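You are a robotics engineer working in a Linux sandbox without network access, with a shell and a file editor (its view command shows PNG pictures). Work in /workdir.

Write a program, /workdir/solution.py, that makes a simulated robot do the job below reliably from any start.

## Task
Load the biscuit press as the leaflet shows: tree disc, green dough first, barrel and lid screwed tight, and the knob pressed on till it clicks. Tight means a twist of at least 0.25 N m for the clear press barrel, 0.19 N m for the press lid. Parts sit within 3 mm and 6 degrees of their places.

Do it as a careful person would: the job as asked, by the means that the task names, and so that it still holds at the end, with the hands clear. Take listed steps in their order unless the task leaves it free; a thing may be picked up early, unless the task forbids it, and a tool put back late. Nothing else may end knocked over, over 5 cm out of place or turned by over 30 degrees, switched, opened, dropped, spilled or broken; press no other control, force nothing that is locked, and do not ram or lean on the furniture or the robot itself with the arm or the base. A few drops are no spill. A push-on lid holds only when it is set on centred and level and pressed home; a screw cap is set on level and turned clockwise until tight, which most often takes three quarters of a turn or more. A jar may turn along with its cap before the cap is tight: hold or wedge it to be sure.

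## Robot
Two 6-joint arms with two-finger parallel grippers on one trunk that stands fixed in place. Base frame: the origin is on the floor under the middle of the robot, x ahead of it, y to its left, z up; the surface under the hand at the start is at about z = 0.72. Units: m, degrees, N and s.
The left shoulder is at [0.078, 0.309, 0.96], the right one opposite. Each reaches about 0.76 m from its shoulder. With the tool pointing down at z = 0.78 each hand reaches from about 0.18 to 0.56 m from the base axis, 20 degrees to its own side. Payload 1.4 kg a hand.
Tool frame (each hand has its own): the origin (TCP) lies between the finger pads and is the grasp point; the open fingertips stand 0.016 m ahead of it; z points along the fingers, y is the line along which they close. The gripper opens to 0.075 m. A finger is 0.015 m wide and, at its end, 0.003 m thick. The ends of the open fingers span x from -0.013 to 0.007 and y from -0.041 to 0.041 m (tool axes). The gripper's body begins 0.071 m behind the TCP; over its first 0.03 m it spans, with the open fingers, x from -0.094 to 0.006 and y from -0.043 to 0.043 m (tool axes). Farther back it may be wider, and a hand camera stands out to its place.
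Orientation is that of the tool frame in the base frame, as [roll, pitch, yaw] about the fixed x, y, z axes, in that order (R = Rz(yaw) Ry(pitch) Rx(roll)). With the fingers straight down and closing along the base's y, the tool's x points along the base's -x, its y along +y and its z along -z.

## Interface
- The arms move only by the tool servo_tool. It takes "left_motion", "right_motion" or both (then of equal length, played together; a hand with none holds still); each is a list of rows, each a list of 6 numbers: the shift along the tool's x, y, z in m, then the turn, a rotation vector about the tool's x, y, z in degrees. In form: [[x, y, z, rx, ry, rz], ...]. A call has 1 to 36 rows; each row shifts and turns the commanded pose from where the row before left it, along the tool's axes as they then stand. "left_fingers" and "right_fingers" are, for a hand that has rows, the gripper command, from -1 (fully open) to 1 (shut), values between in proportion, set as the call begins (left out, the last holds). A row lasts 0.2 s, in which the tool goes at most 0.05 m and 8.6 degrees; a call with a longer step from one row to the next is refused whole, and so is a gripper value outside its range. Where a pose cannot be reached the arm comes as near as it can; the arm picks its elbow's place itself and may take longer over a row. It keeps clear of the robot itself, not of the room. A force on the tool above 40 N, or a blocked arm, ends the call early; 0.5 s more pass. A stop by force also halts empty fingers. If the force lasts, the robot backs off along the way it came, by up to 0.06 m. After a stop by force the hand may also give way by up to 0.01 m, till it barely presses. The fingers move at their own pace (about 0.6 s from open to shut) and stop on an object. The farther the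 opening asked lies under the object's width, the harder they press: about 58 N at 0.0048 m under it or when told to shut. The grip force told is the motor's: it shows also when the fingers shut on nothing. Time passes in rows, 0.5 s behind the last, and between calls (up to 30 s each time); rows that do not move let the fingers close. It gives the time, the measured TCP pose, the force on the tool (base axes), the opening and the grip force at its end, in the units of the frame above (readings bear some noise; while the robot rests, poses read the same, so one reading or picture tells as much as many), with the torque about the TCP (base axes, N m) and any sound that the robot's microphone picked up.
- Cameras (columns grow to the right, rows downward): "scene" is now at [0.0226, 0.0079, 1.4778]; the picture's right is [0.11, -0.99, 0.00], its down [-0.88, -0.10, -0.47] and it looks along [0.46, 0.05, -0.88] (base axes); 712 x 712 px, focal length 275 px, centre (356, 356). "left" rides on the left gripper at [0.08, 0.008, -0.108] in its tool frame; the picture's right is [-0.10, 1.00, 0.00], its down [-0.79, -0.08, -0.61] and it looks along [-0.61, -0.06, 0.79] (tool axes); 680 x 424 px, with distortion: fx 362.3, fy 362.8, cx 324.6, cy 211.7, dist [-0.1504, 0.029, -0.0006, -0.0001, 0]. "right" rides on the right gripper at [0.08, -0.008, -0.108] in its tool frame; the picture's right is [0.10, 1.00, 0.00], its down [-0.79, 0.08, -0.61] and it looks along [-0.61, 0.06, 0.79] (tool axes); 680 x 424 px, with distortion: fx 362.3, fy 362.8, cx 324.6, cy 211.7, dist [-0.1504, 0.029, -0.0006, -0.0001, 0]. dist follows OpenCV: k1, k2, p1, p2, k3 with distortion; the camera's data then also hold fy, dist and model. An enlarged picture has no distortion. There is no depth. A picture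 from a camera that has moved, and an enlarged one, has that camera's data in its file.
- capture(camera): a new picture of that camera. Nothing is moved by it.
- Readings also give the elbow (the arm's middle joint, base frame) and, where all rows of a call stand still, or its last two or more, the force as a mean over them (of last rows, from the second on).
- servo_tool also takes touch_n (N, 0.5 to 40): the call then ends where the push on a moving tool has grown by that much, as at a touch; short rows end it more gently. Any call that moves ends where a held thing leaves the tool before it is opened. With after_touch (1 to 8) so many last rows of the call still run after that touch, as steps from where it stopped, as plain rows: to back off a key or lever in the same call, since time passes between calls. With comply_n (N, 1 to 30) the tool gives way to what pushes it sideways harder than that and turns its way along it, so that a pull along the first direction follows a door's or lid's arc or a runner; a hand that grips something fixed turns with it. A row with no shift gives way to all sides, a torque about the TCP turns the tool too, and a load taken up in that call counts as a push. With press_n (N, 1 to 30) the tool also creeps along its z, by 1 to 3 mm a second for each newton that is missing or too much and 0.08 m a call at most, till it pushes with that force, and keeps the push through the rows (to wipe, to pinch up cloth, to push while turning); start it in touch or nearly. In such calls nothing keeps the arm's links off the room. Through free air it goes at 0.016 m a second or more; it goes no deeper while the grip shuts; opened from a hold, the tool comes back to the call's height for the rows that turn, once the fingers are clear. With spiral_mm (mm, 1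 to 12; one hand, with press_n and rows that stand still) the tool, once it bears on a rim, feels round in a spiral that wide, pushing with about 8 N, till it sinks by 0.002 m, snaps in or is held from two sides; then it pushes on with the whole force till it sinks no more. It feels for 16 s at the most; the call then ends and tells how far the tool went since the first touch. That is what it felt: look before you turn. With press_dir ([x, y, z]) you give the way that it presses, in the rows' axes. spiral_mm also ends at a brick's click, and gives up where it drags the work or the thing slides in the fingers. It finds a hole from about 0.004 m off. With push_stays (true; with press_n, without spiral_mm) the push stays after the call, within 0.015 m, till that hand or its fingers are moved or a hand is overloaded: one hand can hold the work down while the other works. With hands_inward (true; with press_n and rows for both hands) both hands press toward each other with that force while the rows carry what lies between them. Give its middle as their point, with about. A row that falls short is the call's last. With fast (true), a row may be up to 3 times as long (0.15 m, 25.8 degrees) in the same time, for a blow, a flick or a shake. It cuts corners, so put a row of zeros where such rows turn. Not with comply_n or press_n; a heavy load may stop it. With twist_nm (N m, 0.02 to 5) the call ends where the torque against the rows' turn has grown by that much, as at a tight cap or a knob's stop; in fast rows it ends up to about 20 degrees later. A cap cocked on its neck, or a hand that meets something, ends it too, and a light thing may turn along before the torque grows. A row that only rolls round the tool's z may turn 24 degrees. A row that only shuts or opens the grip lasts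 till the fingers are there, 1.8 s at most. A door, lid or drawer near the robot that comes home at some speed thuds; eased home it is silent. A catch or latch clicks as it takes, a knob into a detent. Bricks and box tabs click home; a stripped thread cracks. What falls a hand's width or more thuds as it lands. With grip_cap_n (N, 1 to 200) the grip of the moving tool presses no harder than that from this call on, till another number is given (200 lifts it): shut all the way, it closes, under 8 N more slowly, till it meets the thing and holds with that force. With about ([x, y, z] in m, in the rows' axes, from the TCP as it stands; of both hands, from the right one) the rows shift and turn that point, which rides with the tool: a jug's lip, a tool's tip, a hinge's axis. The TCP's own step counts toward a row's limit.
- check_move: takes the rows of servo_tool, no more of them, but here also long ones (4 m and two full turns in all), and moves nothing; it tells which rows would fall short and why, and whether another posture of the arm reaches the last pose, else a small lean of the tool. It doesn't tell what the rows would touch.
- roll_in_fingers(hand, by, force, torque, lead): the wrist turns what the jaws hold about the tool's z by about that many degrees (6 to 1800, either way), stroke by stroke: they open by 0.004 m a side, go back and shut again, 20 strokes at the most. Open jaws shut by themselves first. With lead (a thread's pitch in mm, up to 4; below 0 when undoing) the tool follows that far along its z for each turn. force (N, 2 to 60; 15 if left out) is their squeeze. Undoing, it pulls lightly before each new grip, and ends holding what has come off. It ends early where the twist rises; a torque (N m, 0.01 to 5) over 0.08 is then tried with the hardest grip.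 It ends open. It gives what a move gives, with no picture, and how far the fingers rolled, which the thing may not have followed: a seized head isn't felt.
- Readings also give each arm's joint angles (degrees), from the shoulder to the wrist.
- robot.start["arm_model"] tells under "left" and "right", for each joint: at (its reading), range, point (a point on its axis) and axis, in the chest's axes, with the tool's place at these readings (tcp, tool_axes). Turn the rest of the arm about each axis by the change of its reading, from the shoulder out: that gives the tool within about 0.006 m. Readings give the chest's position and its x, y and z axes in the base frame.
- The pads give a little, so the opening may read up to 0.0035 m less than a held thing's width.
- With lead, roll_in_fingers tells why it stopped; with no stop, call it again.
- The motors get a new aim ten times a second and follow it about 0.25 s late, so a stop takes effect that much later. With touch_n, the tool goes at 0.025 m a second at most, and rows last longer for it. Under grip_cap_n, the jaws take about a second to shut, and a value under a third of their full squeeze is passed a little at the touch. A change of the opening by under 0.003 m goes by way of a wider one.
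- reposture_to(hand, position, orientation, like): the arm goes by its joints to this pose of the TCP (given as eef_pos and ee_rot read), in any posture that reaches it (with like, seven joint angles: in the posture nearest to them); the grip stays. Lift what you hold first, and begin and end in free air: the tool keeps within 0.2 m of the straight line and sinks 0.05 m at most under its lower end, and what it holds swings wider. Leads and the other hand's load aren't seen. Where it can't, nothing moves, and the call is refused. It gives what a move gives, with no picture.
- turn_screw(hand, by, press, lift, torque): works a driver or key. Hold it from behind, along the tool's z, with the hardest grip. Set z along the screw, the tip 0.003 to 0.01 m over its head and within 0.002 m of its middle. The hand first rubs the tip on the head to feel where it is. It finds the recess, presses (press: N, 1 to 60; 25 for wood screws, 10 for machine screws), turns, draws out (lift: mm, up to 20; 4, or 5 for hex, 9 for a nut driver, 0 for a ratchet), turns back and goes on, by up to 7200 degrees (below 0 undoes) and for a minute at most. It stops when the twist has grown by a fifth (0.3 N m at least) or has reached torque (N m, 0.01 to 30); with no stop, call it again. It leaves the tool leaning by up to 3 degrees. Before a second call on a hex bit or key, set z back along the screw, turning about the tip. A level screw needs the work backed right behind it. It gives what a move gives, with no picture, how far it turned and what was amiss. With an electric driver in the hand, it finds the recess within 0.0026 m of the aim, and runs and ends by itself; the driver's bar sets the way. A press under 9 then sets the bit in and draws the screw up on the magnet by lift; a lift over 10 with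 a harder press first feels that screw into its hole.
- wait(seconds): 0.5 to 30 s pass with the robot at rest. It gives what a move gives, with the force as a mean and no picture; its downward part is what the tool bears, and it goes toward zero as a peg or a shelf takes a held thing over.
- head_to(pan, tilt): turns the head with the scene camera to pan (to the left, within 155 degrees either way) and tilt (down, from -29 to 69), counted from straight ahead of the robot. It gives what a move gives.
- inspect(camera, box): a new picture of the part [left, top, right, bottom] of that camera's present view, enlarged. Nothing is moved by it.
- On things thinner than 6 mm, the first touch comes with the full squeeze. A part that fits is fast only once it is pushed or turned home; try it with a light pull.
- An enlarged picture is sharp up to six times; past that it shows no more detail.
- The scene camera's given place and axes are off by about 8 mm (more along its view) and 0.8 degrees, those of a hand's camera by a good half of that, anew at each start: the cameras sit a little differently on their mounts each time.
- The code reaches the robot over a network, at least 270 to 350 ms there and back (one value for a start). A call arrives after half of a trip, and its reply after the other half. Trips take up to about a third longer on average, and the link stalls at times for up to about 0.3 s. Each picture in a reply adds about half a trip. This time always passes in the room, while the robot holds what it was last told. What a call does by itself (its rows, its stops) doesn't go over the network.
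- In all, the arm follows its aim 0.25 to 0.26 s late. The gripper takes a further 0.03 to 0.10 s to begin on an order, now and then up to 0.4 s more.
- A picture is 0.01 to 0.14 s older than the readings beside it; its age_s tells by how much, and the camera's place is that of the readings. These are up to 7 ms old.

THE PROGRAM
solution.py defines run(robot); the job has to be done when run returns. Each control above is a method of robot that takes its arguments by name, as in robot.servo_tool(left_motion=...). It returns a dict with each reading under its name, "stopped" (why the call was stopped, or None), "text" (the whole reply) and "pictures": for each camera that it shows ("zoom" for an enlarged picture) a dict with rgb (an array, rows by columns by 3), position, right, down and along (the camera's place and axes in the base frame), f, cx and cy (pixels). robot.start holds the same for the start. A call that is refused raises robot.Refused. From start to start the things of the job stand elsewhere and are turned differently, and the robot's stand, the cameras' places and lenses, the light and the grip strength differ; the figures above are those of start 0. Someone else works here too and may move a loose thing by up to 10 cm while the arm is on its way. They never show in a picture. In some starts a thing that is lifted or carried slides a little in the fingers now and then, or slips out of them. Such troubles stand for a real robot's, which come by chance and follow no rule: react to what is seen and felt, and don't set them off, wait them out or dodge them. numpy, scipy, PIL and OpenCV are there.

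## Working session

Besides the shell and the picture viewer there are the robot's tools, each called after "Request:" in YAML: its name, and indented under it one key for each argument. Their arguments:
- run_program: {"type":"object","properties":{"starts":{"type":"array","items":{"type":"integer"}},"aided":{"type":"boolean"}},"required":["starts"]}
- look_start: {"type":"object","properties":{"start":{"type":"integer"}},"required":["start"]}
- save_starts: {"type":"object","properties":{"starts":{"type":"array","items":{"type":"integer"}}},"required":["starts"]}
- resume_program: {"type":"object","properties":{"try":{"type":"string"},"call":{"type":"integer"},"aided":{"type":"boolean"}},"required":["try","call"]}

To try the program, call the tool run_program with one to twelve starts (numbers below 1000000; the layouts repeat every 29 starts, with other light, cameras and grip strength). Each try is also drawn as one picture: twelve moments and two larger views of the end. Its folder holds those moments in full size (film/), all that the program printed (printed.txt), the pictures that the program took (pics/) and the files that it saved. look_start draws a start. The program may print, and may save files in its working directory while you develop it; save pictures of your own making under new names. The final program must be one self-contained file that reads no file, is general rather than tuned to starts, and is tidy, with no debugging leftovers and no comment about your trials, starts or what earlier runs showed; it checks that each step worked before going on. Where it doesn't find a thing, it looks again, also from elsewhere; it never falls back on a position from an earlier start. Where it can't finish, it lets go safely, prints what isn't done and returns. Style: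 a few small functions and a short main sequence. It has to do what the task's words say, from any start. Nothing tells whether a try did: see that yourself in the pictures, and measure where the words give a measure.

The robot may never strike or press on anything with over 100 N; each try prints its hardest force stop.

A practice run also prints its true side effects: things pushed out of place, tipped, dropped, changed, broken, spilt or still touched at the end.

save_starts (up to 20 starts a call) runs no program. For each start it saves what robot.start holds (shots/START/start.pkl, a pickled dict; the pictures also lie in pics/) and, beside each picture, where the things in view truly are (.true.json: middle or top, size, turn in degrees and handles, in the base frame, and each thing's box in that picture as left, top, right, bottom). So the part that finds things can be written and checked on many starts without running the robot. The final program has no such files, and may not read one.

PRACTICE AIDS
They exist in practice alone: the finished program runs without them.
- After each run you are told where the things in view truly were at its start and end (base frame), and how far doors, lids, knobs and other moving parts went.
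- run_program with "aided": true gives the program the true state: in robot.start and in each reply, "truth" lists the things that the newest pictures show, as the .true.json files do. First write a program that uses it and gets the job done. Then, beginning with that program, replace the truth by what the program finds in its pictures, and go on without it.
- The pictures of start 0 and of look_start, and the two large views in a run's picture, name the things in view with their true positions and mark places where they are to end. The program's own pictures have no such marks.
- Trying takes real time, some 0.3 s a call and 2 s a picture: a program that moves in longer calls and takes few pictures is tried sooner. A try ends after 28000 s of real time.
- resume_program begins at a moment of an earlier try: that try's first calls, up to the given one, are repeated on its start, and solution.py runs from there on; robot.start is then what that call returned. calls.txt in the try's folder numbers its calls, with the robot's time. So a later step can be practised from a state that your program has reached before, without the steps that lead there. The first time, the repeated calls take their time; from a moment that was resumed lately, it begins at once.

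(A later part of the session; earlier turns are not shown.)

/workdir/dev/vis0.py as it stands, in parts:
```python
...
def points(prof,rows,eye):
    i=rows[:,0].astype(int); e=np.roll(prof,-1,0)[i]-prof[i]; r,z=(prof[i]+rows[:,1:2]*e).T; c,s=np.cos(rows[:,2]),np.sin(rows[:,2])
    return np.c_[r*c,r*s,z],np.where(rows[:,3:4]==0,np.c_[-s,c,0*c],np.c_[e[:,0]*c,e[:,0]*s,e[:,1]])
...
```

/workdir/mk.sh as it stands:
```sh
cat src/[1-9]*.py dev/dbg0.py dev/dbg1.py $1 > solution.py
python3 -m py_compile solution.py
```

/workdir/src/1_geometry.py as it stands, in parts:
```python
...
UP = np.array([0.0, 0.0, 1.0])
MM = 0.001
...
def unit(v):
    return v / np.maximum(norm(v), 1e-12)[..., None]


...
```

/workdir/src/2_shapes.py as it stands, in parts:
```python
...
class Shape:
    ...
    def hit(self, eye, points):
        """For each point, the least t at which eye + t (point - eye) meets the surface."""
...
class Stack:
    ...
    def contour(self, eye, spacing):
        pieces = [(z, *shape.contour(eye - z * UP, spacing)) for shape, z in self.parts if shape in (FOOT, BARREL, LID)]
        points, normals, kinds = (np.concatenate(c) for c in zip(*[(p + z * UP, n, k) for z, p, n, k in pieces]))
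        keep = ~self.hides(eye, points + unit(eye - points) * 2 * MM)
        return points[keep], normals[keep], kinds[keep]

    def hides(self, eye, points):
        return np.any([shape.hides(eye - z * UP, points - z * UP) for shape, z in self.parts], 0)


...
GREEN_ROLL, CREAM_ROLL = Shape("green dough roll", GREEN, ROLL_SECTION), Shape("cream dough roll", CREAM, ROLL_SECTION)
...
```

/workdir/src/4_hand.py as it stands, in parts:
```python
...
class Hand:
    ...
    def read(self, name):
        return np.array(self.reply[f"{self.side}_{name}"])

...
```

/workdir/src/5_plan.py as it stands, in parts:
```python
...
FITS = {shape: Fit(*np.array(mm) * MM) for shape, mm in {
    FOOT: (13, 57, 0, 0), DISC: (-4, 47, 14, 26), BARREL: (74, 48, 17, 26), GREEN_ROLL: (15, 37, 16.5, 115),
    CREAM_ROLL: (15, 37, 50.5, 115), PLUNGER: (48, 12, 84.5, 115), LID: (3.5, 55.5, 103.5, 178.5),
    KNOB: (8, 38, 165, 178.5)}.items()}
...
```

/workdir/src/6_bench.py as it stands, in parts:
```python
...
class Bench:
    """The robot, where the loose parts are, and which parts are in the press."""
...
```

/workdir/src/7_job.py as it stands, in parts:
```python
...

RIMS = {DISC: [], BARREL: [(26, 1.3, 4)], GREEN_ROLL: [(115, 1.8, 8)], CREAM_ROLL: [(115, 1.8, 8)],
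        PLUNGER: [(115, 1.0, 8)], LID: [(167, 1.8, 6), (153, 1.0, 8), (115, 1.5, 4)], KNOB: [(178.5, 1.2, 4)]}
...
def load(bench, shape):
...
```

```bash
cd /workdir; grep -n "== fetch" runs/028_start14/log.txt; awk '/== fetch green/{f=1} f' runs/028_start14/log.txt | cut -c1-230 | head -150
```

```text
6:== fetch press foot
24:== fetch tree disc
54:== fetch press barrel
72:== fetch press barrel
176:== fetch green dough roll
317:== fetch cream dough roll
341:== fetch cream dough roll
== fetch green dough roll
#207 t275.3 l [649.5 284.1 804.7] F[-3 1 1] T[-0.02, 0.03, -0.04] w67.0 g0 {'left_fingers': -0.7866666666666668} 
   see@208 green dough roll [718.9 289.4 718.6] a[-0. -0.] m0.70 d [4.1 4.6 -0.5]
   GRIP l 45 s51
#210 t278.8 l [710.9 282.8 795.4] F[-5 0 1] T[0.01, -0.03, -0.02] w67.0 g0 
#211 t279.9 l [710.2 283. 786.5] F[-1 -1 -1] T[0.01, -0.03, 0.03] w67.0 g0 
   see@212 green dough roll [717.8 289. 719.7] a[-0.2 -0.4] m0.69 d [-1.1 -0.4 1.1]
#214 t282.8 l [708.8 281.7 752.] F[0 1 1] T[0.01, 0.0, 0.03] w67.0 g0 
#215 t283.9 l [707.8 282.4 749.9] F[-5 0 2] T[0.02, 0.01, -0.02] w67.0 g0 
#216 t285.4 l [707.6 281.7 746.9] F[1 0 1] T[0.05, 0.09, -0.02] w35.0 g56 {'left_fingers': 1.0} |green [713, 281, 737] y54.0 t0
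== put_in 
#218 t292.0 l [326.8 200.9 891.7] F[1 0 1] T[0.02, -0.01, 0.01] w35.0 g56 |green [330, 197, 880] y-14.0 t1
   see@219 green dough roll [333.4 199.8 861.4] a[1.1 -0.7] m0.75 d [-0.2 -0. 0.6]
   see@219 foot [317.1 18. 717.8] a[-0.1 0.4] m0.78 d [-2.8 -4.4 -0.8]
#221 t296.5 l [305.5 19.9 876.3] F[-1 2 0] T[0.01, 0.02, -0.05] w35.0 g56 |green [310, 15, 866] y-15.0 t1
   see@222 green dough roll [314.7 14.5 848.2] a[-0.5 1.] m0.79 d [0.1 -0.3 -0.]
   see@222 press [316.8 15.2 718.3] a[-0. 0.2] m0.73 d [-0.6 -0.5 1.4]
   OFF [-2.7 -0.9 130.] tilt 0.9
== pass_rim [115. 1.8 8.]
#224 t299.2 l [305.6 20.7 865.1] F[1 0 0] T[-0.03, 0.02, -0.01] w35.0 g56 |green [311, 15, 855] y-15.0 t1
#225 t300.3 l [306.2 22.4 861.9] F[0 1 0] T[0.0, 0.02, 0.04] w35.0 g56 |green [310, 16, 851] y-15.0 t1
#226 t301.5 l [307.8 20.6 864.3] F[0 0 -2] T[0.01, 0.03, 0.03] w35.0 g56 |green [312, 15, 853] y-15.0 t1
   see@227 green dough roll [317.4 15.3 836.2] a[-0.1 0.3] m0.80 d [0. -0.3 -0.1]
   see@227 press [317.5 15.6 719.1] a[-0.1 0.2] m0.76 d [0.7 0.3 0.9]
   OFF [-0.4 -0.5 117.1] tilt 0.1
#229 t304.9 l [307.8 20.6 850.9] F[1 0 1] T[0.03, 0.04, 0.0] w35.0 g56 |green [312, 15, 841] y-15.0 t1
   see@230 green dough roll [316.3 19.5 832.4] a[4.4 2.2] m0.73 d [-1.1 4.3 9.5]
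   see@230 press [317.6 16.4 717.9] a[-0. 0.2] m0.71 d [0.1 0.8 -1.2]
   OFF [-1.7 3.1 114.4] tilt 4.9
#232 t307.6 l [307.6 19.5 858.4] F[1 -1 -1] T[0.01, 0.06, -0.02] w35.0 g56 |green [313, 14, 847] y-15.0 t1
#233 inspect |green [313, 14, 848] y-15.0 t0
   see@233 green dough roll [316.6 16.7 830.7] a[9.1 3.5] m0.67 d [0.4 -1.7 -9.2]
   see@233 press [317.1 15.4 718.5] a[-0. 0.2] m0.70 d [-0.5 -0.9 0.5]
   OFF [-0.8 1.2 112.3] tilt 9.7
#234 t309.6 l [305.4 22.3 864.2] F[2 -2 -1] T[0.07, 0.01, -0.03] w35.0 g56 |green [310, 14, 854] y-15.0 t9
   see@235 green dough roll [315.7 16.8 837.5] a[2.3 -0.2] m0.69 d [-0.4 1.6 -0.5]
   see@235 press [318.4 16.4 719.] a[-0.2 0.2] m0.74 d [1.3 1. 0.5]
   OFF [-3.1 -0.1 118.5] tilt 2.5
#236 t311.3 l [308. 24.1 863.5] F[0 0 1] T[0.03, -0.02, -0.03] w35.0 g56 |green [313, 15, 854] y-14.0 t11
#237 inspect |green [312, 15, 853] y-14.0 t11
   see@237 green dough roll [319.2 13.5 837.7] a[-11. -3.] m0.77 d [1.2 -4. 0.7]
   see@237 press [318.5 16.7 720.] a[-0.2 0.1] m0.77 d [0.1 0.3 1.1]
   OFF [0.5 -3.6 117.7] tilt 11.3
#238 t313.2 l [308.1 23.9 864.7] F[-3 1 0] T[-0.04, 0.01, 0.03] w35.0 g56 |green [313, 18, 854] y-15.0 t0 |barrel [313, 14, 786] y-71.0 t0
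#239 t314.3 l [309.7 22.2 867.4] F[-1 1 -2] T[-0.06, 0.01, -0.02] w35.0 g56 |green [315, 17, 857] y-15.0 t0
   see@240 green dough roll [319.1 16.9 839.3] a[-0.5 0.5] m0.82 d [-0.1 0.1 0.]
   see@240 press [316.8 15.7 718.3] a[0. 0.2] m0.75 d [-1.7 -1. -1.7]
   OFF [1.8 1.3 121.] tilt 0.6
#241 t316.3 l [309.8 18.4 868.1] F[0 1 -1] T[-0.03, -0.08, -0.03] w35.0 g56 |green [315, 13, 858] y-15.0 t1
#242 t317.3 l [308.8 19.7 866.6] F[-1 0 1] T[0.0, -0.04, -0.02] w35.0 g56 |green [313, 13, 856] y-15.0 t0
#243 t318.3 l [308.2 20.7 865.9] F[0 0 0] T[-0.02, -0.01, 0.02] w35.0 g56 |green [313, 15, 855] y-15.0 t1
   see@244 green dough roll [317.8 15.7 837.9] a[0. 0.1] m0.80 d [-0.1 0. 0.]
   see@244 press [317.1 16.1 718.3] a[-0. 0.2] m0.75 d [0.2 0.4 -0.1]
   OFF [0.3 -0.4 119.7] tilt 0.2
#246 t321.2 l [308.6 21.2 851.1] F[1 0 0] T[0.04, 0.03, 0.02] w35.0 g56 |green [312, 15, 841] y-15.0 t1
   see@247 green dough roll [316.3 26.1 834.5] a[4.3 1.2] m0.77 d [-1.9 9.9 11.4]
   see@247 press [318.4 16.6 717.9] a[-0. 0.2] m0.70 d [1.3 0.6 -0.3]
   OFF [-2.6 9.3 116.5] tilt 4.4
#249 t323.7 l [308.1 21.6 858.1] F[0 0 -2] T[-0.02, -0.05, 0.02] w35.0 g57 |green [312, 15, 847] y-15.0 t0
   see@250 green dough roll [316.8 19.6 832.6] a[5.6 2.7] m0.74 d [0.9 -6.8 -8.9]
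   see@250 press [318. 16.8 718.8] a[-0.1 0.2] m0.70 d [-0.4 0.1 0.8]
   OFF [-1.6 2.8 113.9] tilt 6.2
#251 t325.5 l [309.7 21.5 863.4] F[3 -2 -1] T[0.03, -0.04, 0.06] w35.0 g56 |green [314, 14, 853] y-15.0 t6
#252 inspect |green [314, 14, 854] y-15.0 t6
   see@252 green dough roll [320.8 13.5 836.5] a[-5.7 -2.8] m0.85 d [1.3 -3.6 -2.2]
   see@252 press [318.2 16.7 718.6] a[-0.1 0.2] m0.75 d [0.2 -0. -0.2]
   OFF [2.2 -3.5 118.] tilt 6.3
#253 t327.3 l [310.1 23.4 865.4] F[-1 1 0] T[0.01, -0.01, 0.0] w35.0 g56 |green [315, 18, 855] y-15.0 t0
#254 t328.4 l [307.5 22.5 864.9] F[-1 1 -1] T[0.02, -0.02, 0.0] w35.0 g55 |green [313, 17, 854] y-15.0 t1
#255 t329.4 l [310. 21.9 866.3] F[-2 1 0] T[0.0, -0.02, -0.03] w35.0 g56 |green [314, 16, 856] y-15.0 t0
   see@256 green dough roll [319.6 16.6 838.2] a[-0.4 0.4] m0.76 d [-0. 0. 0.]
   see@256 press [317.7 16.3 718.3] a[-0.1 0.2] m0.76 d [-0.5 -0.4 -0.3]
   OFF [1.4 0.1 120.] tilt 0.4
#258 t332.8 l [308.6 20.3 851.1] F[-2 1 0] T[-0.01, -0.05, -0.04] w35.0 g56 |tree [314, 15, 736] y-118.0 t0 |green [314, 15, 841] y-15.0 t1
#259 inspect |tree [314, 15, 735] y-118.0 t0
   see@259 green dough roll [314.3 25.1 834.9] a[3.9 1.6] m0.75 d [-4.1 10.1 11.8]
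   see@259 press [316.4 15.7 718.3] a[-0. 0.4] m0.70 d [-1.2 -0.6 -0.]
   OFF [-2.9 9.4 116.6] tilt 4.1
#261 t335.3 l [308.6 21.5 856.8] F[-1 0 -2] T[-0.01, -0.05, 0.0] w35.0 g56 |green [313, 16, 846] y-15.0 t1
   see@262 green dough roll [317.2 21.4 833.8] a[5.3 1.1] m0.63 d [2.9 -5. -6.8]
   see@262 press [317.8 16. 719.] a[-0.1 0.2] m0.68 d [1.3 0.3 0.7]
   OFF [-1. 5.1 114.8] tilt 5.5
#263 t337.1 l [309.7 18.2 861.2] F[2 -2 0] T[0.07, 0.0, 0.01] w35.0 g56 |green [314, 10, 851] y-15.0 t5
#264 inspect |green [314, 11, 851] y-15.0 t5
   see@264 green dough roll [320.1 10.2 834.] a[-5.4 -1.3] m0.85 d [1.3 -5.6 -4.6]
   see@264 press [318.4 16.9 718.8] a[-0.1 0.2] m0.74 d [0.6 0.8 -0.2]
   OFF [1.2 -6.9 115.2] tilt 5.5
#265 t339.0 l [309.4 22.1 866.5] F[1 1 -2] T[-0.05, -0.02, -0.01] w35.0 g56 |green [314, 17, 856] y-15.0 t1
   see@266 green dough roll [318.8 17. 838.4] a[-0.2 0.6] m0.82 d [-0.2 0.2 0.1]
   see@266 press [317.2 15.6 718.6] a[-0. 0.1] m0.75 d [-1.2 -1.2 -0.2]
   OFF [1.3 1.3 119.8] tilt 0.5
#268 t342.4 l [308.9 20.2 851.1] F[0 0 2] T[-0.02, 0.04, -0.01] w35.0 g56 |tree [314, 15, 736] y-118.0 t0 |green [314, 15, 841] y-15.0 t0
   see@269 green dough roll [317.7 18.2 832.5] a[4.7 0.9] m0.76 d [-0.8 3.2 9.3]
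   see@269 press [316.9 15.7 718.3] a[-0. 0.3] m0.69 d [-0.3 0.1 -0.3]
   OFF [0.2 2.5 114.1] tilt 4.8
#271 t344.9 l [308.4 20.1 856.] F[0 0 -2] T[-0.02, -0.02, 0.01] w35.0 g56 |green [314, 15, 845] y-15.0 t0
   see@272 green dough roll [317.3 17.6 831.7] a[7. 1.6] m0.64 d [0.1 -0.5 -5.7]
   see@272 press [316.9 15.4 718.5] a[-0.1 0.1] m0.70 d [-0.1 -0.3 0.2]
   OFF [0.2 2. 113.2] tilt 7.3
#273 t346.6 l [308.8 19.8 862.4] F[1 -1 1] T[0.06, 0.03, 0.01] w35.0 g56 |green [313, 12, 852] y-15.0 t7
#274 t347.7 l [307.2 21.1 861.9] F[2 -1 -1] T[0.01, -0.05, -0.06] w35.0 g56 |green [312, 13, 852] y-15.0 t7
#275 inspect |green [311, 13, 852] y-15.0 t7
   see@275 green dough roll [317.8 12.2 835.1] a[-7.2 -1.6] m0.88 d [0.9 -3.3 -3.3]
   see@275 press [318.3 16.8 719.] a[-0.1 0.2] m0.74 d [1.4 1.4 0.5]
   OFF [-0.8 -4.8 116.1] tilt 7.3
#276 t349.4 l [310.4 22.1 867.5] F[-2 2 -1] T[-0.05, 0.02, -0.02] w35.0 g56 |green [316, 17, 857] y-15.0 t0
#277 t350.4 l [308.9 22.6 864.9] F[-1 2 -1] T[-0.08, 0.02, -0.04] w35.0 g56 |green [314, 17, 854] y-15.0 t0
   see@278 green dough roll [318.4 17.5 836.8] a[-0.2 0.4] m0.82 d [-0.1 0. 0.]
   see@278 press [317.2 15.9 718.3] a[0.1 0.2] m0.75 d [-1.1 -0.9 -0.8]
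   OFF [0.9 1.7 118.6] tilt 0.4
#279 t352.2 l [306.6 21.1 864.4] F[-1 2 -1] T[-0.04, -0.02, -0.03] w35.0 g56 |green [312, 16, 854] y-15.0 t1
#280 t353.3 l [308.7 21.5 865.8] F[-1 1 -1] T[0.0, -0.05, 0.0] w35.0 g56 |green [313, 15, 855] y-15.0 t1
   see@281 green dough roll [318.5 16.3 837.7] a[-0. 0.1] m0.78 d [0.1 -0.3 -0.]
   see@281 press [318.1 16.9 718.4] a[-0. 0.2] m0.74 d [0.9 1. 0.1]
   OFF [-0.2 -0.7 119.3] tilt 0.2
#283 t356.3 l [308.5 21.7 850.7] F[0 0 1] T[0.04, 0.01, 0.01] w35.0 g56 |green [312, 15, 841] y-15.0 t1
   see@284 green dough roll [314.9 24.8 834.2] a[3.5 2.8] m0.82 d [-3.3 8.3 11.6]
   see@284 press [318. 17. 717.9] a[-0. 0.3] m0.70 d [-0.1 0.1 -0.6]
   OFF [-3.7 7.8 116.3] tilt 4.3
#286 t358.8 l [308.8 20.9 857.3] F[-1 -1 -2] T[-0.02, -0.04, 0.01] w35.0 g55 |green [313, 15, 846] y-15.0 t1
   see@287 green dough roll [317.5 18.9 832.2] a[6.3 2.6] m0.72 d [2.3 -5.1 -8.6]
   see@287 press [318.5 16.1 718.6] a[-0.1 0.2] m0.69 d [0.5 -0.9 0.7]
   OFF [-1.3 2.6 113.6] tilt 6.8
#288 t360.6 l [310.4 20.2 863.6] F[2 -2 0] T[0.04, 0.03, -0.01] w35.0 g56 |green [314, 13, 853] y-15.0 t6
#289 t361.6 l [309.4 21.1 862.3] F[0 -1 0] T[0.04, 0.05, 0.01] w35.0 g56 |green [313, 13, 853] y-15.0 t6
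   see@290 green dough roll [319.1 16.9 835.1] a[4.8 1.] m0.69 d [-0.2 0.8 -2.9]
   see@290 press [318.6 16.9 718.3] a[-0.1 0.2] m0.72 d [0.1 0.9 -0.2]
   OFF [0. -0.3 116.8] tilt 5.0
#292 t364.6 l [308.6 24.2 847.6] F[0 -1 1] T[0.05, -0.01, 0.0] w35.0 g56 |green [313, 15, 839] y-15.0 t11
   see@293 green dough roll [318.8 17.4 821.1] a[0.3 0.1] m0.68 d [0.1 -0.3 0.1]
   see@293 press [318.3 17.6 718.3] a[-0. 0.3] m0.76 d [-0.3 0.6 -0.1]
   OFF [0. -0.2 102.8] tilt 0.4
#294 t366.4 l [307.5 22.7 847.9] F[1 0 -1] T[-0.02, 0.04, 0.01] w35.0 g56 
#295 t372.2 l [308.2 23.2 847.9] F[0 0 0] T[0.07, 0.02, 0.02] w36.6 g0 {'left_fingers': -1.0} |tree [314, 15, 736] y-118.0 t0 |green [313, 16, 838] y-13.0 t15 |barrel [314, 14, 786] y-71.0 t0
#296 inspect |green [313, 16, 838] y-12.0 t20
   see@296 press [317.8 16.2 718.5] a[-0.1 0.4] m0.77 d [-0.5 -1.4 0.3]
   see@296 green dough roll [308.9 5.1 725.2] a[-1. 2.] m0.29 d [-9.1 -11.1 -9.8]
   SEAT green dough roll [-9. -11.1 6.7] tilt 1.9 0.29
#298 t378.6 l [306.4 491.4 977.5] F[-2 -1 -3] T[0.03, -0.1, 0.03] w37.0 g0 |foot [238, 437, 900] y-165.0 t53 |tree [239, 439, 902] y-23.0 t53 |green [252, 449, 911] y120.0 t54 |barrel [271, 464, 932] y37.0 t53
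   GRIP l 0 s-inf
   GRIP r 50 s54
== fetch cream dough roll
#301 t384.3 r [590.2 -75.5 804.2] F[-4 -2 2] T[0.0, 0.01, 0.08] w66.7 g0 {'right_fingers': -0.7866666666666668} |foot [243, 441, 893] y-163.0 t48 |tree [243, 443, 895] y-20.0 t48 |green [256, 452, 905] y119.0 t49 |barrel [273, 466
#302 t385.5 r [590.4 -73.8 788.3] F[0 0 2] T[-0.04, 0.05, 0.01] w66.7 g0 |foot [244, 442, 892] y-162.0 t47 |tree [244, 443, 894] y-20.0 t47 |green [257, 453, 904] y119.0 t48 |barrel [274, 466, 928] y37.0 t47
#303 inspect |foot [244, 442, 891] y-162.0 t46 |tree [245, 444, 893] y-20.0 t46 |green [257, 453, 904] y119.0 t47 |barrel [274, 466, 928] y37.0 t46
   see@303 cream dough roll [670.5 -37. 717.2] a[0.4 0.2] m0.85 d [5.5 4. 0.1]
   GRIP r 50 s53
#305 t389.1 r [649.2 -48.8 780.6] F[-7 -2 2] T[0.02, -0.06, 0.03] w66.7 g0 |foot [246, 444, 888] y-161.0 t44 |tree [247, 445, 891] y-19.0 t44 |green [259, 454, 902] y118.0 t44 |barrel [275, 467, 926] y37.0 t44
#306 t390.3 r [647.5 -46.1 773.3] F[-1 -1 0] T[0.01, 0.02, -0.01] w66.7 g0 |foot [247, 444, 888] y-161.0 t43 |tree [248, 446, 890] y-18.0 t43 |green [259, 455, 901] y118.0 t43 |barrel [275, 468, 926] y37.0 t43
#307 inspect |foot [247, 445, 887] y-161.0 t43 |tree [248, 446, 889] y-18.0 t43
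```

```bash
cd /workdir; cat dev/sv.py dev/lib.py dev/t4.py dev/t8.py; ls runs/028_start14 | head -30; ls runs/028_start14/film
```

```text
# sv.py RUNDIR n n n ... : montage of saved views with found bodies
exec(open('/workdir/dev/lib.py').read())
d=glob.glob('/workdir/runs/'+sys.argv[1])[0]; ims=[]
for n in sys.argv[2:]:
    if not n.isdigit(): d=glob.glob('/workdir/runs/'+n)[0]; continue
    v,r=loadview(f'{d}/v{int(n):03}.pkl'); last={}
    for x in r['rec']: last[str(x['found'][0])]=unpk(x['found'])
    im=draw(v,list(last.values())); im=cv2.resize(im,(680,424)) if im.shape[:2]!=(424,680) else im
    cv2.putText(im,n,(5,20),0,.7,(0,0,255),2); ims.append(im)
if len(ims)%2 and len(ims)>1: ims.append(ims[0]*0)
cv2.imwrite('/workdir/tmp/m.png',np.vstack([np.hstack(ims[i:i+2]) for i in range(0,len(ims),2)]))
import glob,pickle,time,sys,os
exec(''.join(open(f).read()+'\n' for f in sorted(glob.glob('/workdir/src/[0-9]*.py'))))
np.set_printoptions(precision=4,suppress=True,linewidth=170)
NAMES=dict(foot=FOOT,tree=DISC,star=STAR,heart=HEART,barrel=BARREL,green=GREEN_ROLL,cream=CREAM_ROLL,lid=LID,knob=KNOB,plunger=PLUNGER)
def loadpic(tag):
    c,rep,tr=pickle.load(open(tag+'.pkl','rb')); c['rgb']=cv2.imread(tag+'.png')[...,::-1].copy(); return c,rep,tr
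def true_body(tr,shape):
    t=[t for t in tr if t['name'].endswith(shape.name)]
    if not t: return None
    return Body(shape,np.array(t[0]['centre'])-UP*shape.height/2)
def draw(view,bodies,scale=1,img=None):
    im=np.clip(view.rgb,0,255).astype(np.uint8)[...,::-1].copy() if img is None else img
    if scale!=1: im=cv2.resize(im,None,fx=scale,fy=scale,interpolation=cv2.INTER_CUBIC)
    for b in bodies:
        P,N,K=b.contour(view.eye,max(8*view.pitch(b.middle)/scale,MM)); ok=view.shows(P,[o for o in bodies if o is not b])
        for (u,v),k,o in zip((view.pixels(P)+.5)*scale-.5,K,ok):
            if o: cv2.circle(im,(int(u*16),int(v*16)),12,[(255,255,0),(0,255,255),(255,0,0)][k],-1,cv2.LINE_AA,4)
    return im
def unpk(t): return Body(NAMES[t[0]] if isinstance(t[0],str) else Stack([(NAMES[n],z) for n,z in t[0]]),*t[1:])
def loadview(f):
    d=pickle.load(open(f,'rb')); v=View(dict(rgb=cv2.imdecode(d['png'],1),f=d['f'],cx=d['centre'][0]+.5,cy=d['centre'][1]+.5),d['pose'],(1,1,1),d['jaws']); return v,d
def mm(v): return np.round(np.array(v)*1e3,1)
def sb(b): return f"{b.shape.name.replace('press ','')} {mm(b.base)} a{turn_of(swing(UP,b.axis))[:2].round(1)} m{b.match:.2f}"
def replies(d):
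    o=[]
    with open(d+'/replies.pkl','rb') as f:
        while True:
            try: o.append(pickle.load(f))
            except EOFError: return o
def rp(L,h): return np.array(L[h+'_eef_pos']),Rotation.from_euler('xyz',L[h+'_ee_rot'],degrees=True).as_matrix()
exec(open('/workdir/dev/lib.py').read())
import json
class FR:
    def __init__(s,k): s.start=pickle.load(open(f'shots/{k}/start.pkl','rb'))
    def capture(s,camera): return s.start
def truth(k):
    T={}
    for f in glob.glob(f'shots/{k}/pics/*.true.json'):
        d=json.load(open(f))
        for t in (d if isinstance(d,list) else d['things']): T[t['name']]=t
    if os.path.exists(f'runs/008_start{k}/truth.pkl'):
        for t in pickle.load(open(f'runs/008_start{k}/truth.pkl','rb')): T[t['name']]=t
    return list(T.values())
if __name__=='__main__':
  for k in range(19):
    r=FR(k); hands=[Hand(r,s) for s in ('left','right')]; T=truth(k); B={s:true_body(T,s) for s in NAMES.values()}; B={s:b for s,b in B.items() if b}
    o=''; t0=time.time()
    for s in FITS:
        if s not in B: o+=' --'; continue
        part=B.pop(s); posts=np.concatenate([posts_of(b) for b in B.values()]+[np.zeros((0,4))])
        res=[(approach(h,gripped(s,l),part,s.height-FITS[s].tips+.018,part.base,posts),h,l) for h in hands for l in range(0,61,5)]
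        (sc,pose),h,l=max(res,key=lambda x:x[0][0]-abs(x[2]-15)/8); p,R=pose_for(gripped(s,l),part,pose[1])
        ap,ab=clearance(p[None],R[None],hand_hull(opening(s)),posts)
        o+=f" | {s.name.replace('press ','').replace('plunger k','k')[:3]} {h.side[0]}{l} c{ap[0]*1e3:.0f} f{leeway(joints(h.sign,p,R)):.0f}"
    print(k,o,[t['centre'][:2] for t in T if 'board' in t['name']],round(time.time()-t0,1))
exec(open('/workdir/dev/t4.py').read().split("if __name__")[0])
def fetch(bench,grip,goal,leans):
    global o; o+=f" | {goal.shape.name.replace('press ','').replace('plunger k','k')[:3]} {grip.hand.side[0]}{angle(grip.held.axis,-UP):.0f} s{grip.score:.0f}"+(f' ->{(goal.base[:2]*100).round().astype(int)}' if goal.base[2]<.73 else '')
    grip.hand.held=grip.held; del bench.parts[goal.shape]
travel=check_load=tighten=Hand.nudge=Hand.look=Bench.survey=lambda *a,**k:None
def let_go(h): h.held=None
def put_in(b,h): h.held=None
for k in map(int,sys.argv[1:]) if sys.argv[1:] else range(19):
    b=Bench(FR(k)); T=truth(k); b.parts={s:true_body(T,s) for s in NAMES.values() if true_body(T,s)}; o=''; t0=time.time()
    try:
        move(b,FOOT,b.hands)
        for s in list(FITS)[1:]: load(b,s)
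    except Trouble as t: o+=' !! '+str(t)
    print(k,o,round(time.time()-t0,1))
calls.txt
film
film.png
log.txt
pics
printed.txt
replies.pkl
solution.py
v012.pkl
v016.pkl
v024.pkl
v034.pkl
v038.pkl
v046.pkl
v049.pkl
v051.pkl
v054.pkl
v060.pkl
v063.pkl
v073.pkl
v083.pkl
v086.pkl
v093.pkl
v096.pkl
v100.pkl
v103.pkl
v106.pkl
v111.pkl
v114.pkl
v138.pkl
00_0s.png
01_17s.png
02_43s.png
03_70s.png
04_87s.png
05_111s.png
06_135s.png
07_172s.png
08_216s.png
09_302s.png
10_372s.png
11_427s.png
```

```bash
cd /workdir; python3 dev/sv.py 028_start14 227 230 293 296
```

```text
(no output)
```

View /workdir/tmp/m.png

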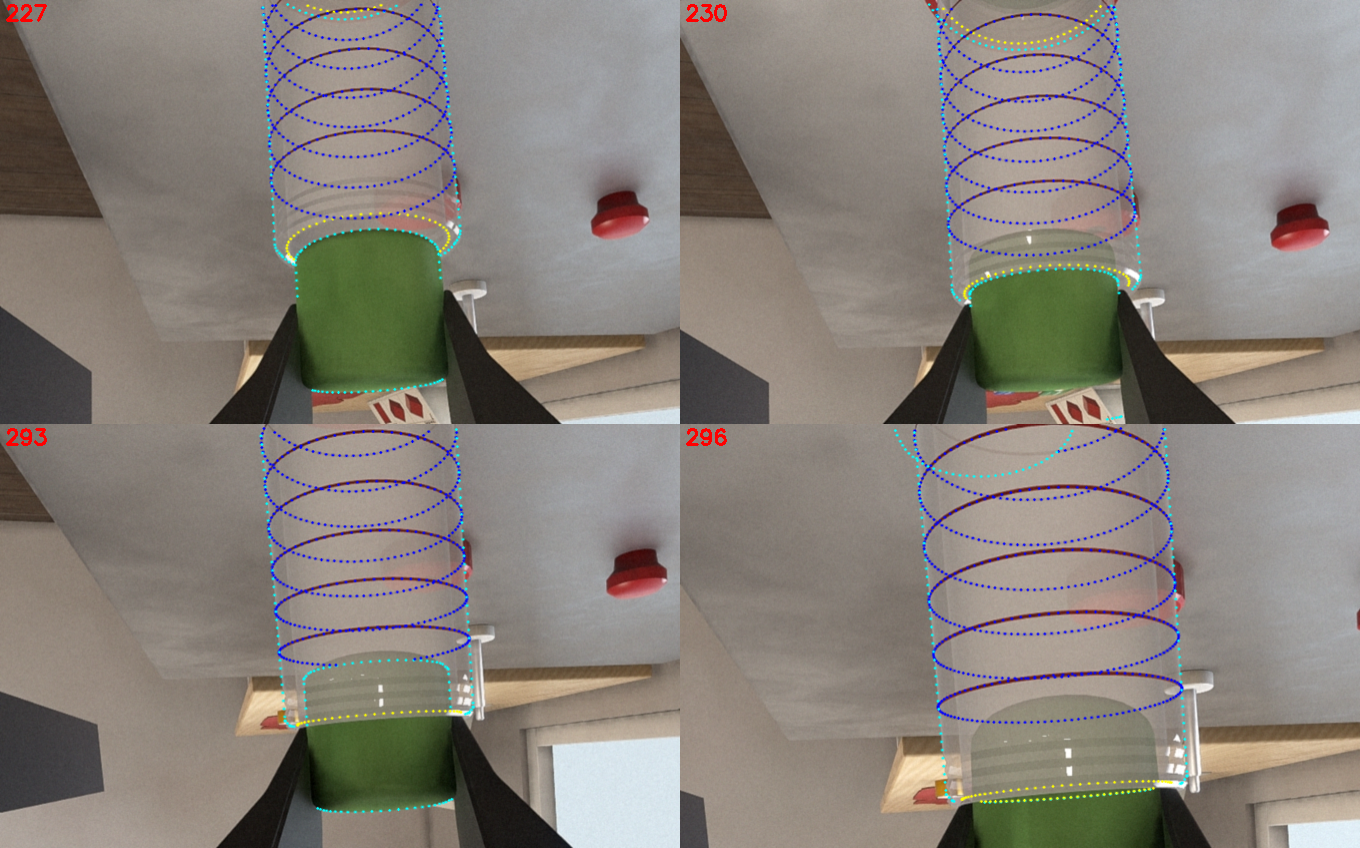

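```bash
cd /workdir; sed -n 168,178p runs/028_start14/log.txt | cut -c1-200; sed -n 200,210p runs/028_start14/calls.txt | cut -c1-120
python3 - <<'E'
import re
p='src/2_shapes.py'; s=open(p).read()
s=s.replace('''        keep = ~self.hides(eye, points + unit(eye - points) * 2 * MM)
        return points[keep], normals[keep], kinds[keep]

    def hides(self, eye, points):
        return np.any([shape.hides(eye - z * UP, points - z * UP) for shape, z in self.parts], 0)
''','''        nearer = points + unit(eye - points) * 2 * MM
        keep = ~np.any([shape.hides(eye - z * UP, nearer - z * UP) for shape, z in self.parts], 0)
        return points[keep], normals[keep], kinds[keep]

    def hides(self, eye, points):
        return np.any([shape.hit(eye - z * UP, points - z * UP) < 0.997 for shape, z in self.parts], 0)
''')
open(p,'w').write(s)
p='src/5_plan.py'; s=open(p).read()
s=s.replace('GREEN_ROLL: (15, 37','GREEN_ROLL: (20, 37').replace('CREAM_ROLL: (15, 37','CREAM_ROLL: (20, 37')
open(p,'w').write(s)
p='src/7_job.py'; s=open(p).read()
s=s.replace('GREEN_ROLL: [(115, 1.8, 8)], CREAM_ROLL: [(115, 1.8, 8)]','GREEN_ROLL: [(115, 1.8, 6)], CREAM_ROLL: [(115, 1.8, 6)]')
open(p,'w').write(s)
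E
cat > dev/r1.py <<'E'
def _run(robot):
    bench=Bench(robot); order=list(FITS); bench.loaded=order[:NLOADED]
    for shape in order[NLOADED:]: load(bench,shape)
E
(echo NLOADED=3; cat dev/r1.py) > tmp/r.py; sh mk.sh tmp/r.py
```

```text
#199 t261.6 l [310.6 13.5 825.8] F[-1 1 0] T[-0.07, 0.02, 0.03] w46.2 g56 |foot [313, 14, 733] y96.0 t0 |tree [314, 15, 736] y-118.0 t0 |barrel [313, 14, 786] y-70.0 t0
#200 t262.6 l [310.8 13.2 825.9] F[2 -1 0] T[0.01, 0.03, -0.01] w46.2 g55 
#201 t263.9 l [311. 13.7 825.8] F[1 -1 0] T[-0.01, 0.03, 0.01] w74.9 g0 {'left_fingers': -1.0} |tree [314, 15, 735] y-118.0 t0
   see@202 press [315.7 18.4 720.] a[0.1 -0.1] m0.76 d [2.4 0.1 0.3]
   see@202 barrel [316.1 18.3 734.8] a[0.2 0.3] m0.69 d [0.4 -0.1 -2.2]
   SEAT press barrel [0.4 -0.1 14.8] tilt 0.5 0.69
#204 t270.1 l [306.1 494.2 978.3] F[2 2 1] T[0.04, 0.0, 0.05] w74.9 g0 
   GRIP l 45 s52
== fetch green dough roll
#207 t275.3 l [649.5 284.1 804.7] F[-3 1 1] T[-0.02, 0.03, -0.04] w67.0 g0 {'left_fingers': -0.7866666666666668} 
   see@208 green dough roll [718.9 289.4 718.6] a[-0. -0.] m0.70 d [4.1 4.6 -0.5]
200 262.6 s servo_tool
201 263.9 s servo_tool
202 264.2 s inspect
203 265.1 s check_move
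204 270.1 s servo_tool
205 270.4 s capture
206 271.0 s check_move
207 275.3 s servo_tool
208 275.7 s inspect
209 276.3 s check_move
210 278.8 s servo_tool
```

Request:
resume_program:
  try: "028_start14"
  call: 205
  aided: true

```text
start 14: the program ran to its end; ended at 634 s after 291 calls; force stops 0; side effects: none; picture: runs/029_start14/film.png
truly, at the start (base frame, m): biscuit press foot middle [0.541, 0.042, 0.733], turned 163.0 degrees; tree disc middle [0.4, 0.22, 0.741], turned -58.0 degrees; green dough roll middle [0.712, 0.281, 0.737], turned 55.0 degrees; cream dough roll middle [0.645, -0.044, 0.737], turned 102.0 degrees; press plunger middle [0.535, -0.381, 0.767], turned 96.0 degrees; clear press barrel middle [0.652, -0.173, 0.769], turned 163.0 degrees; press lid middle [0.406, -0.178, 0.728], turned 29.0 degrees; plunger knob middle [0.557, -0.173, 0.733], turned 152.0 degrees; star disc middle [0.443, 0.152, 0.741], turned -58.0 degrees; disc holder middle [0.4, 0.22, 0.73], turned 32.0 degrees; heart disc middle [0.358, 0.288, 0.741], turned -58.0 degrees; dough board middle [0.61, 0.21, 0.724], turned 0.0 degrees
truly, at the end (base frame, m): biscuit press foot middle [0.307, 0.022, 0.733], turned 42.0 degrees; tree disc middle [0.308, 0.022, 0.735], turned -173.0 degrees; green dough roll middle [0.307, 0.021, 0.754], turned -61.0 degrees; cream dough roll middle [0.308, 0.023, 0.788], turned 87.0 degrees; press plunger middle [0.307, 0.023, 0.852], turned 97.0 degrees; clear press barrel middle [0.307, 0.022, 0.786], turned -127.0 degrees; press lid middle [0.307, 0.022, 0.834], turned -174.0 degrees; plunger knob middle [0.307, 0.023, 0.899], turned -176.0 degrees; star disc middle [0.443, 0.152, 0.741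], turned -58.0 degrees; disc holder middle [0.4, 0.22, 0.73], turned 32.0 degrees; heart disc middle [0.358, 0.288, 0.741], turned -58.0 degrees; dough board middle [0.61, 0.21, 0.724], turned 0.0 degrees
```

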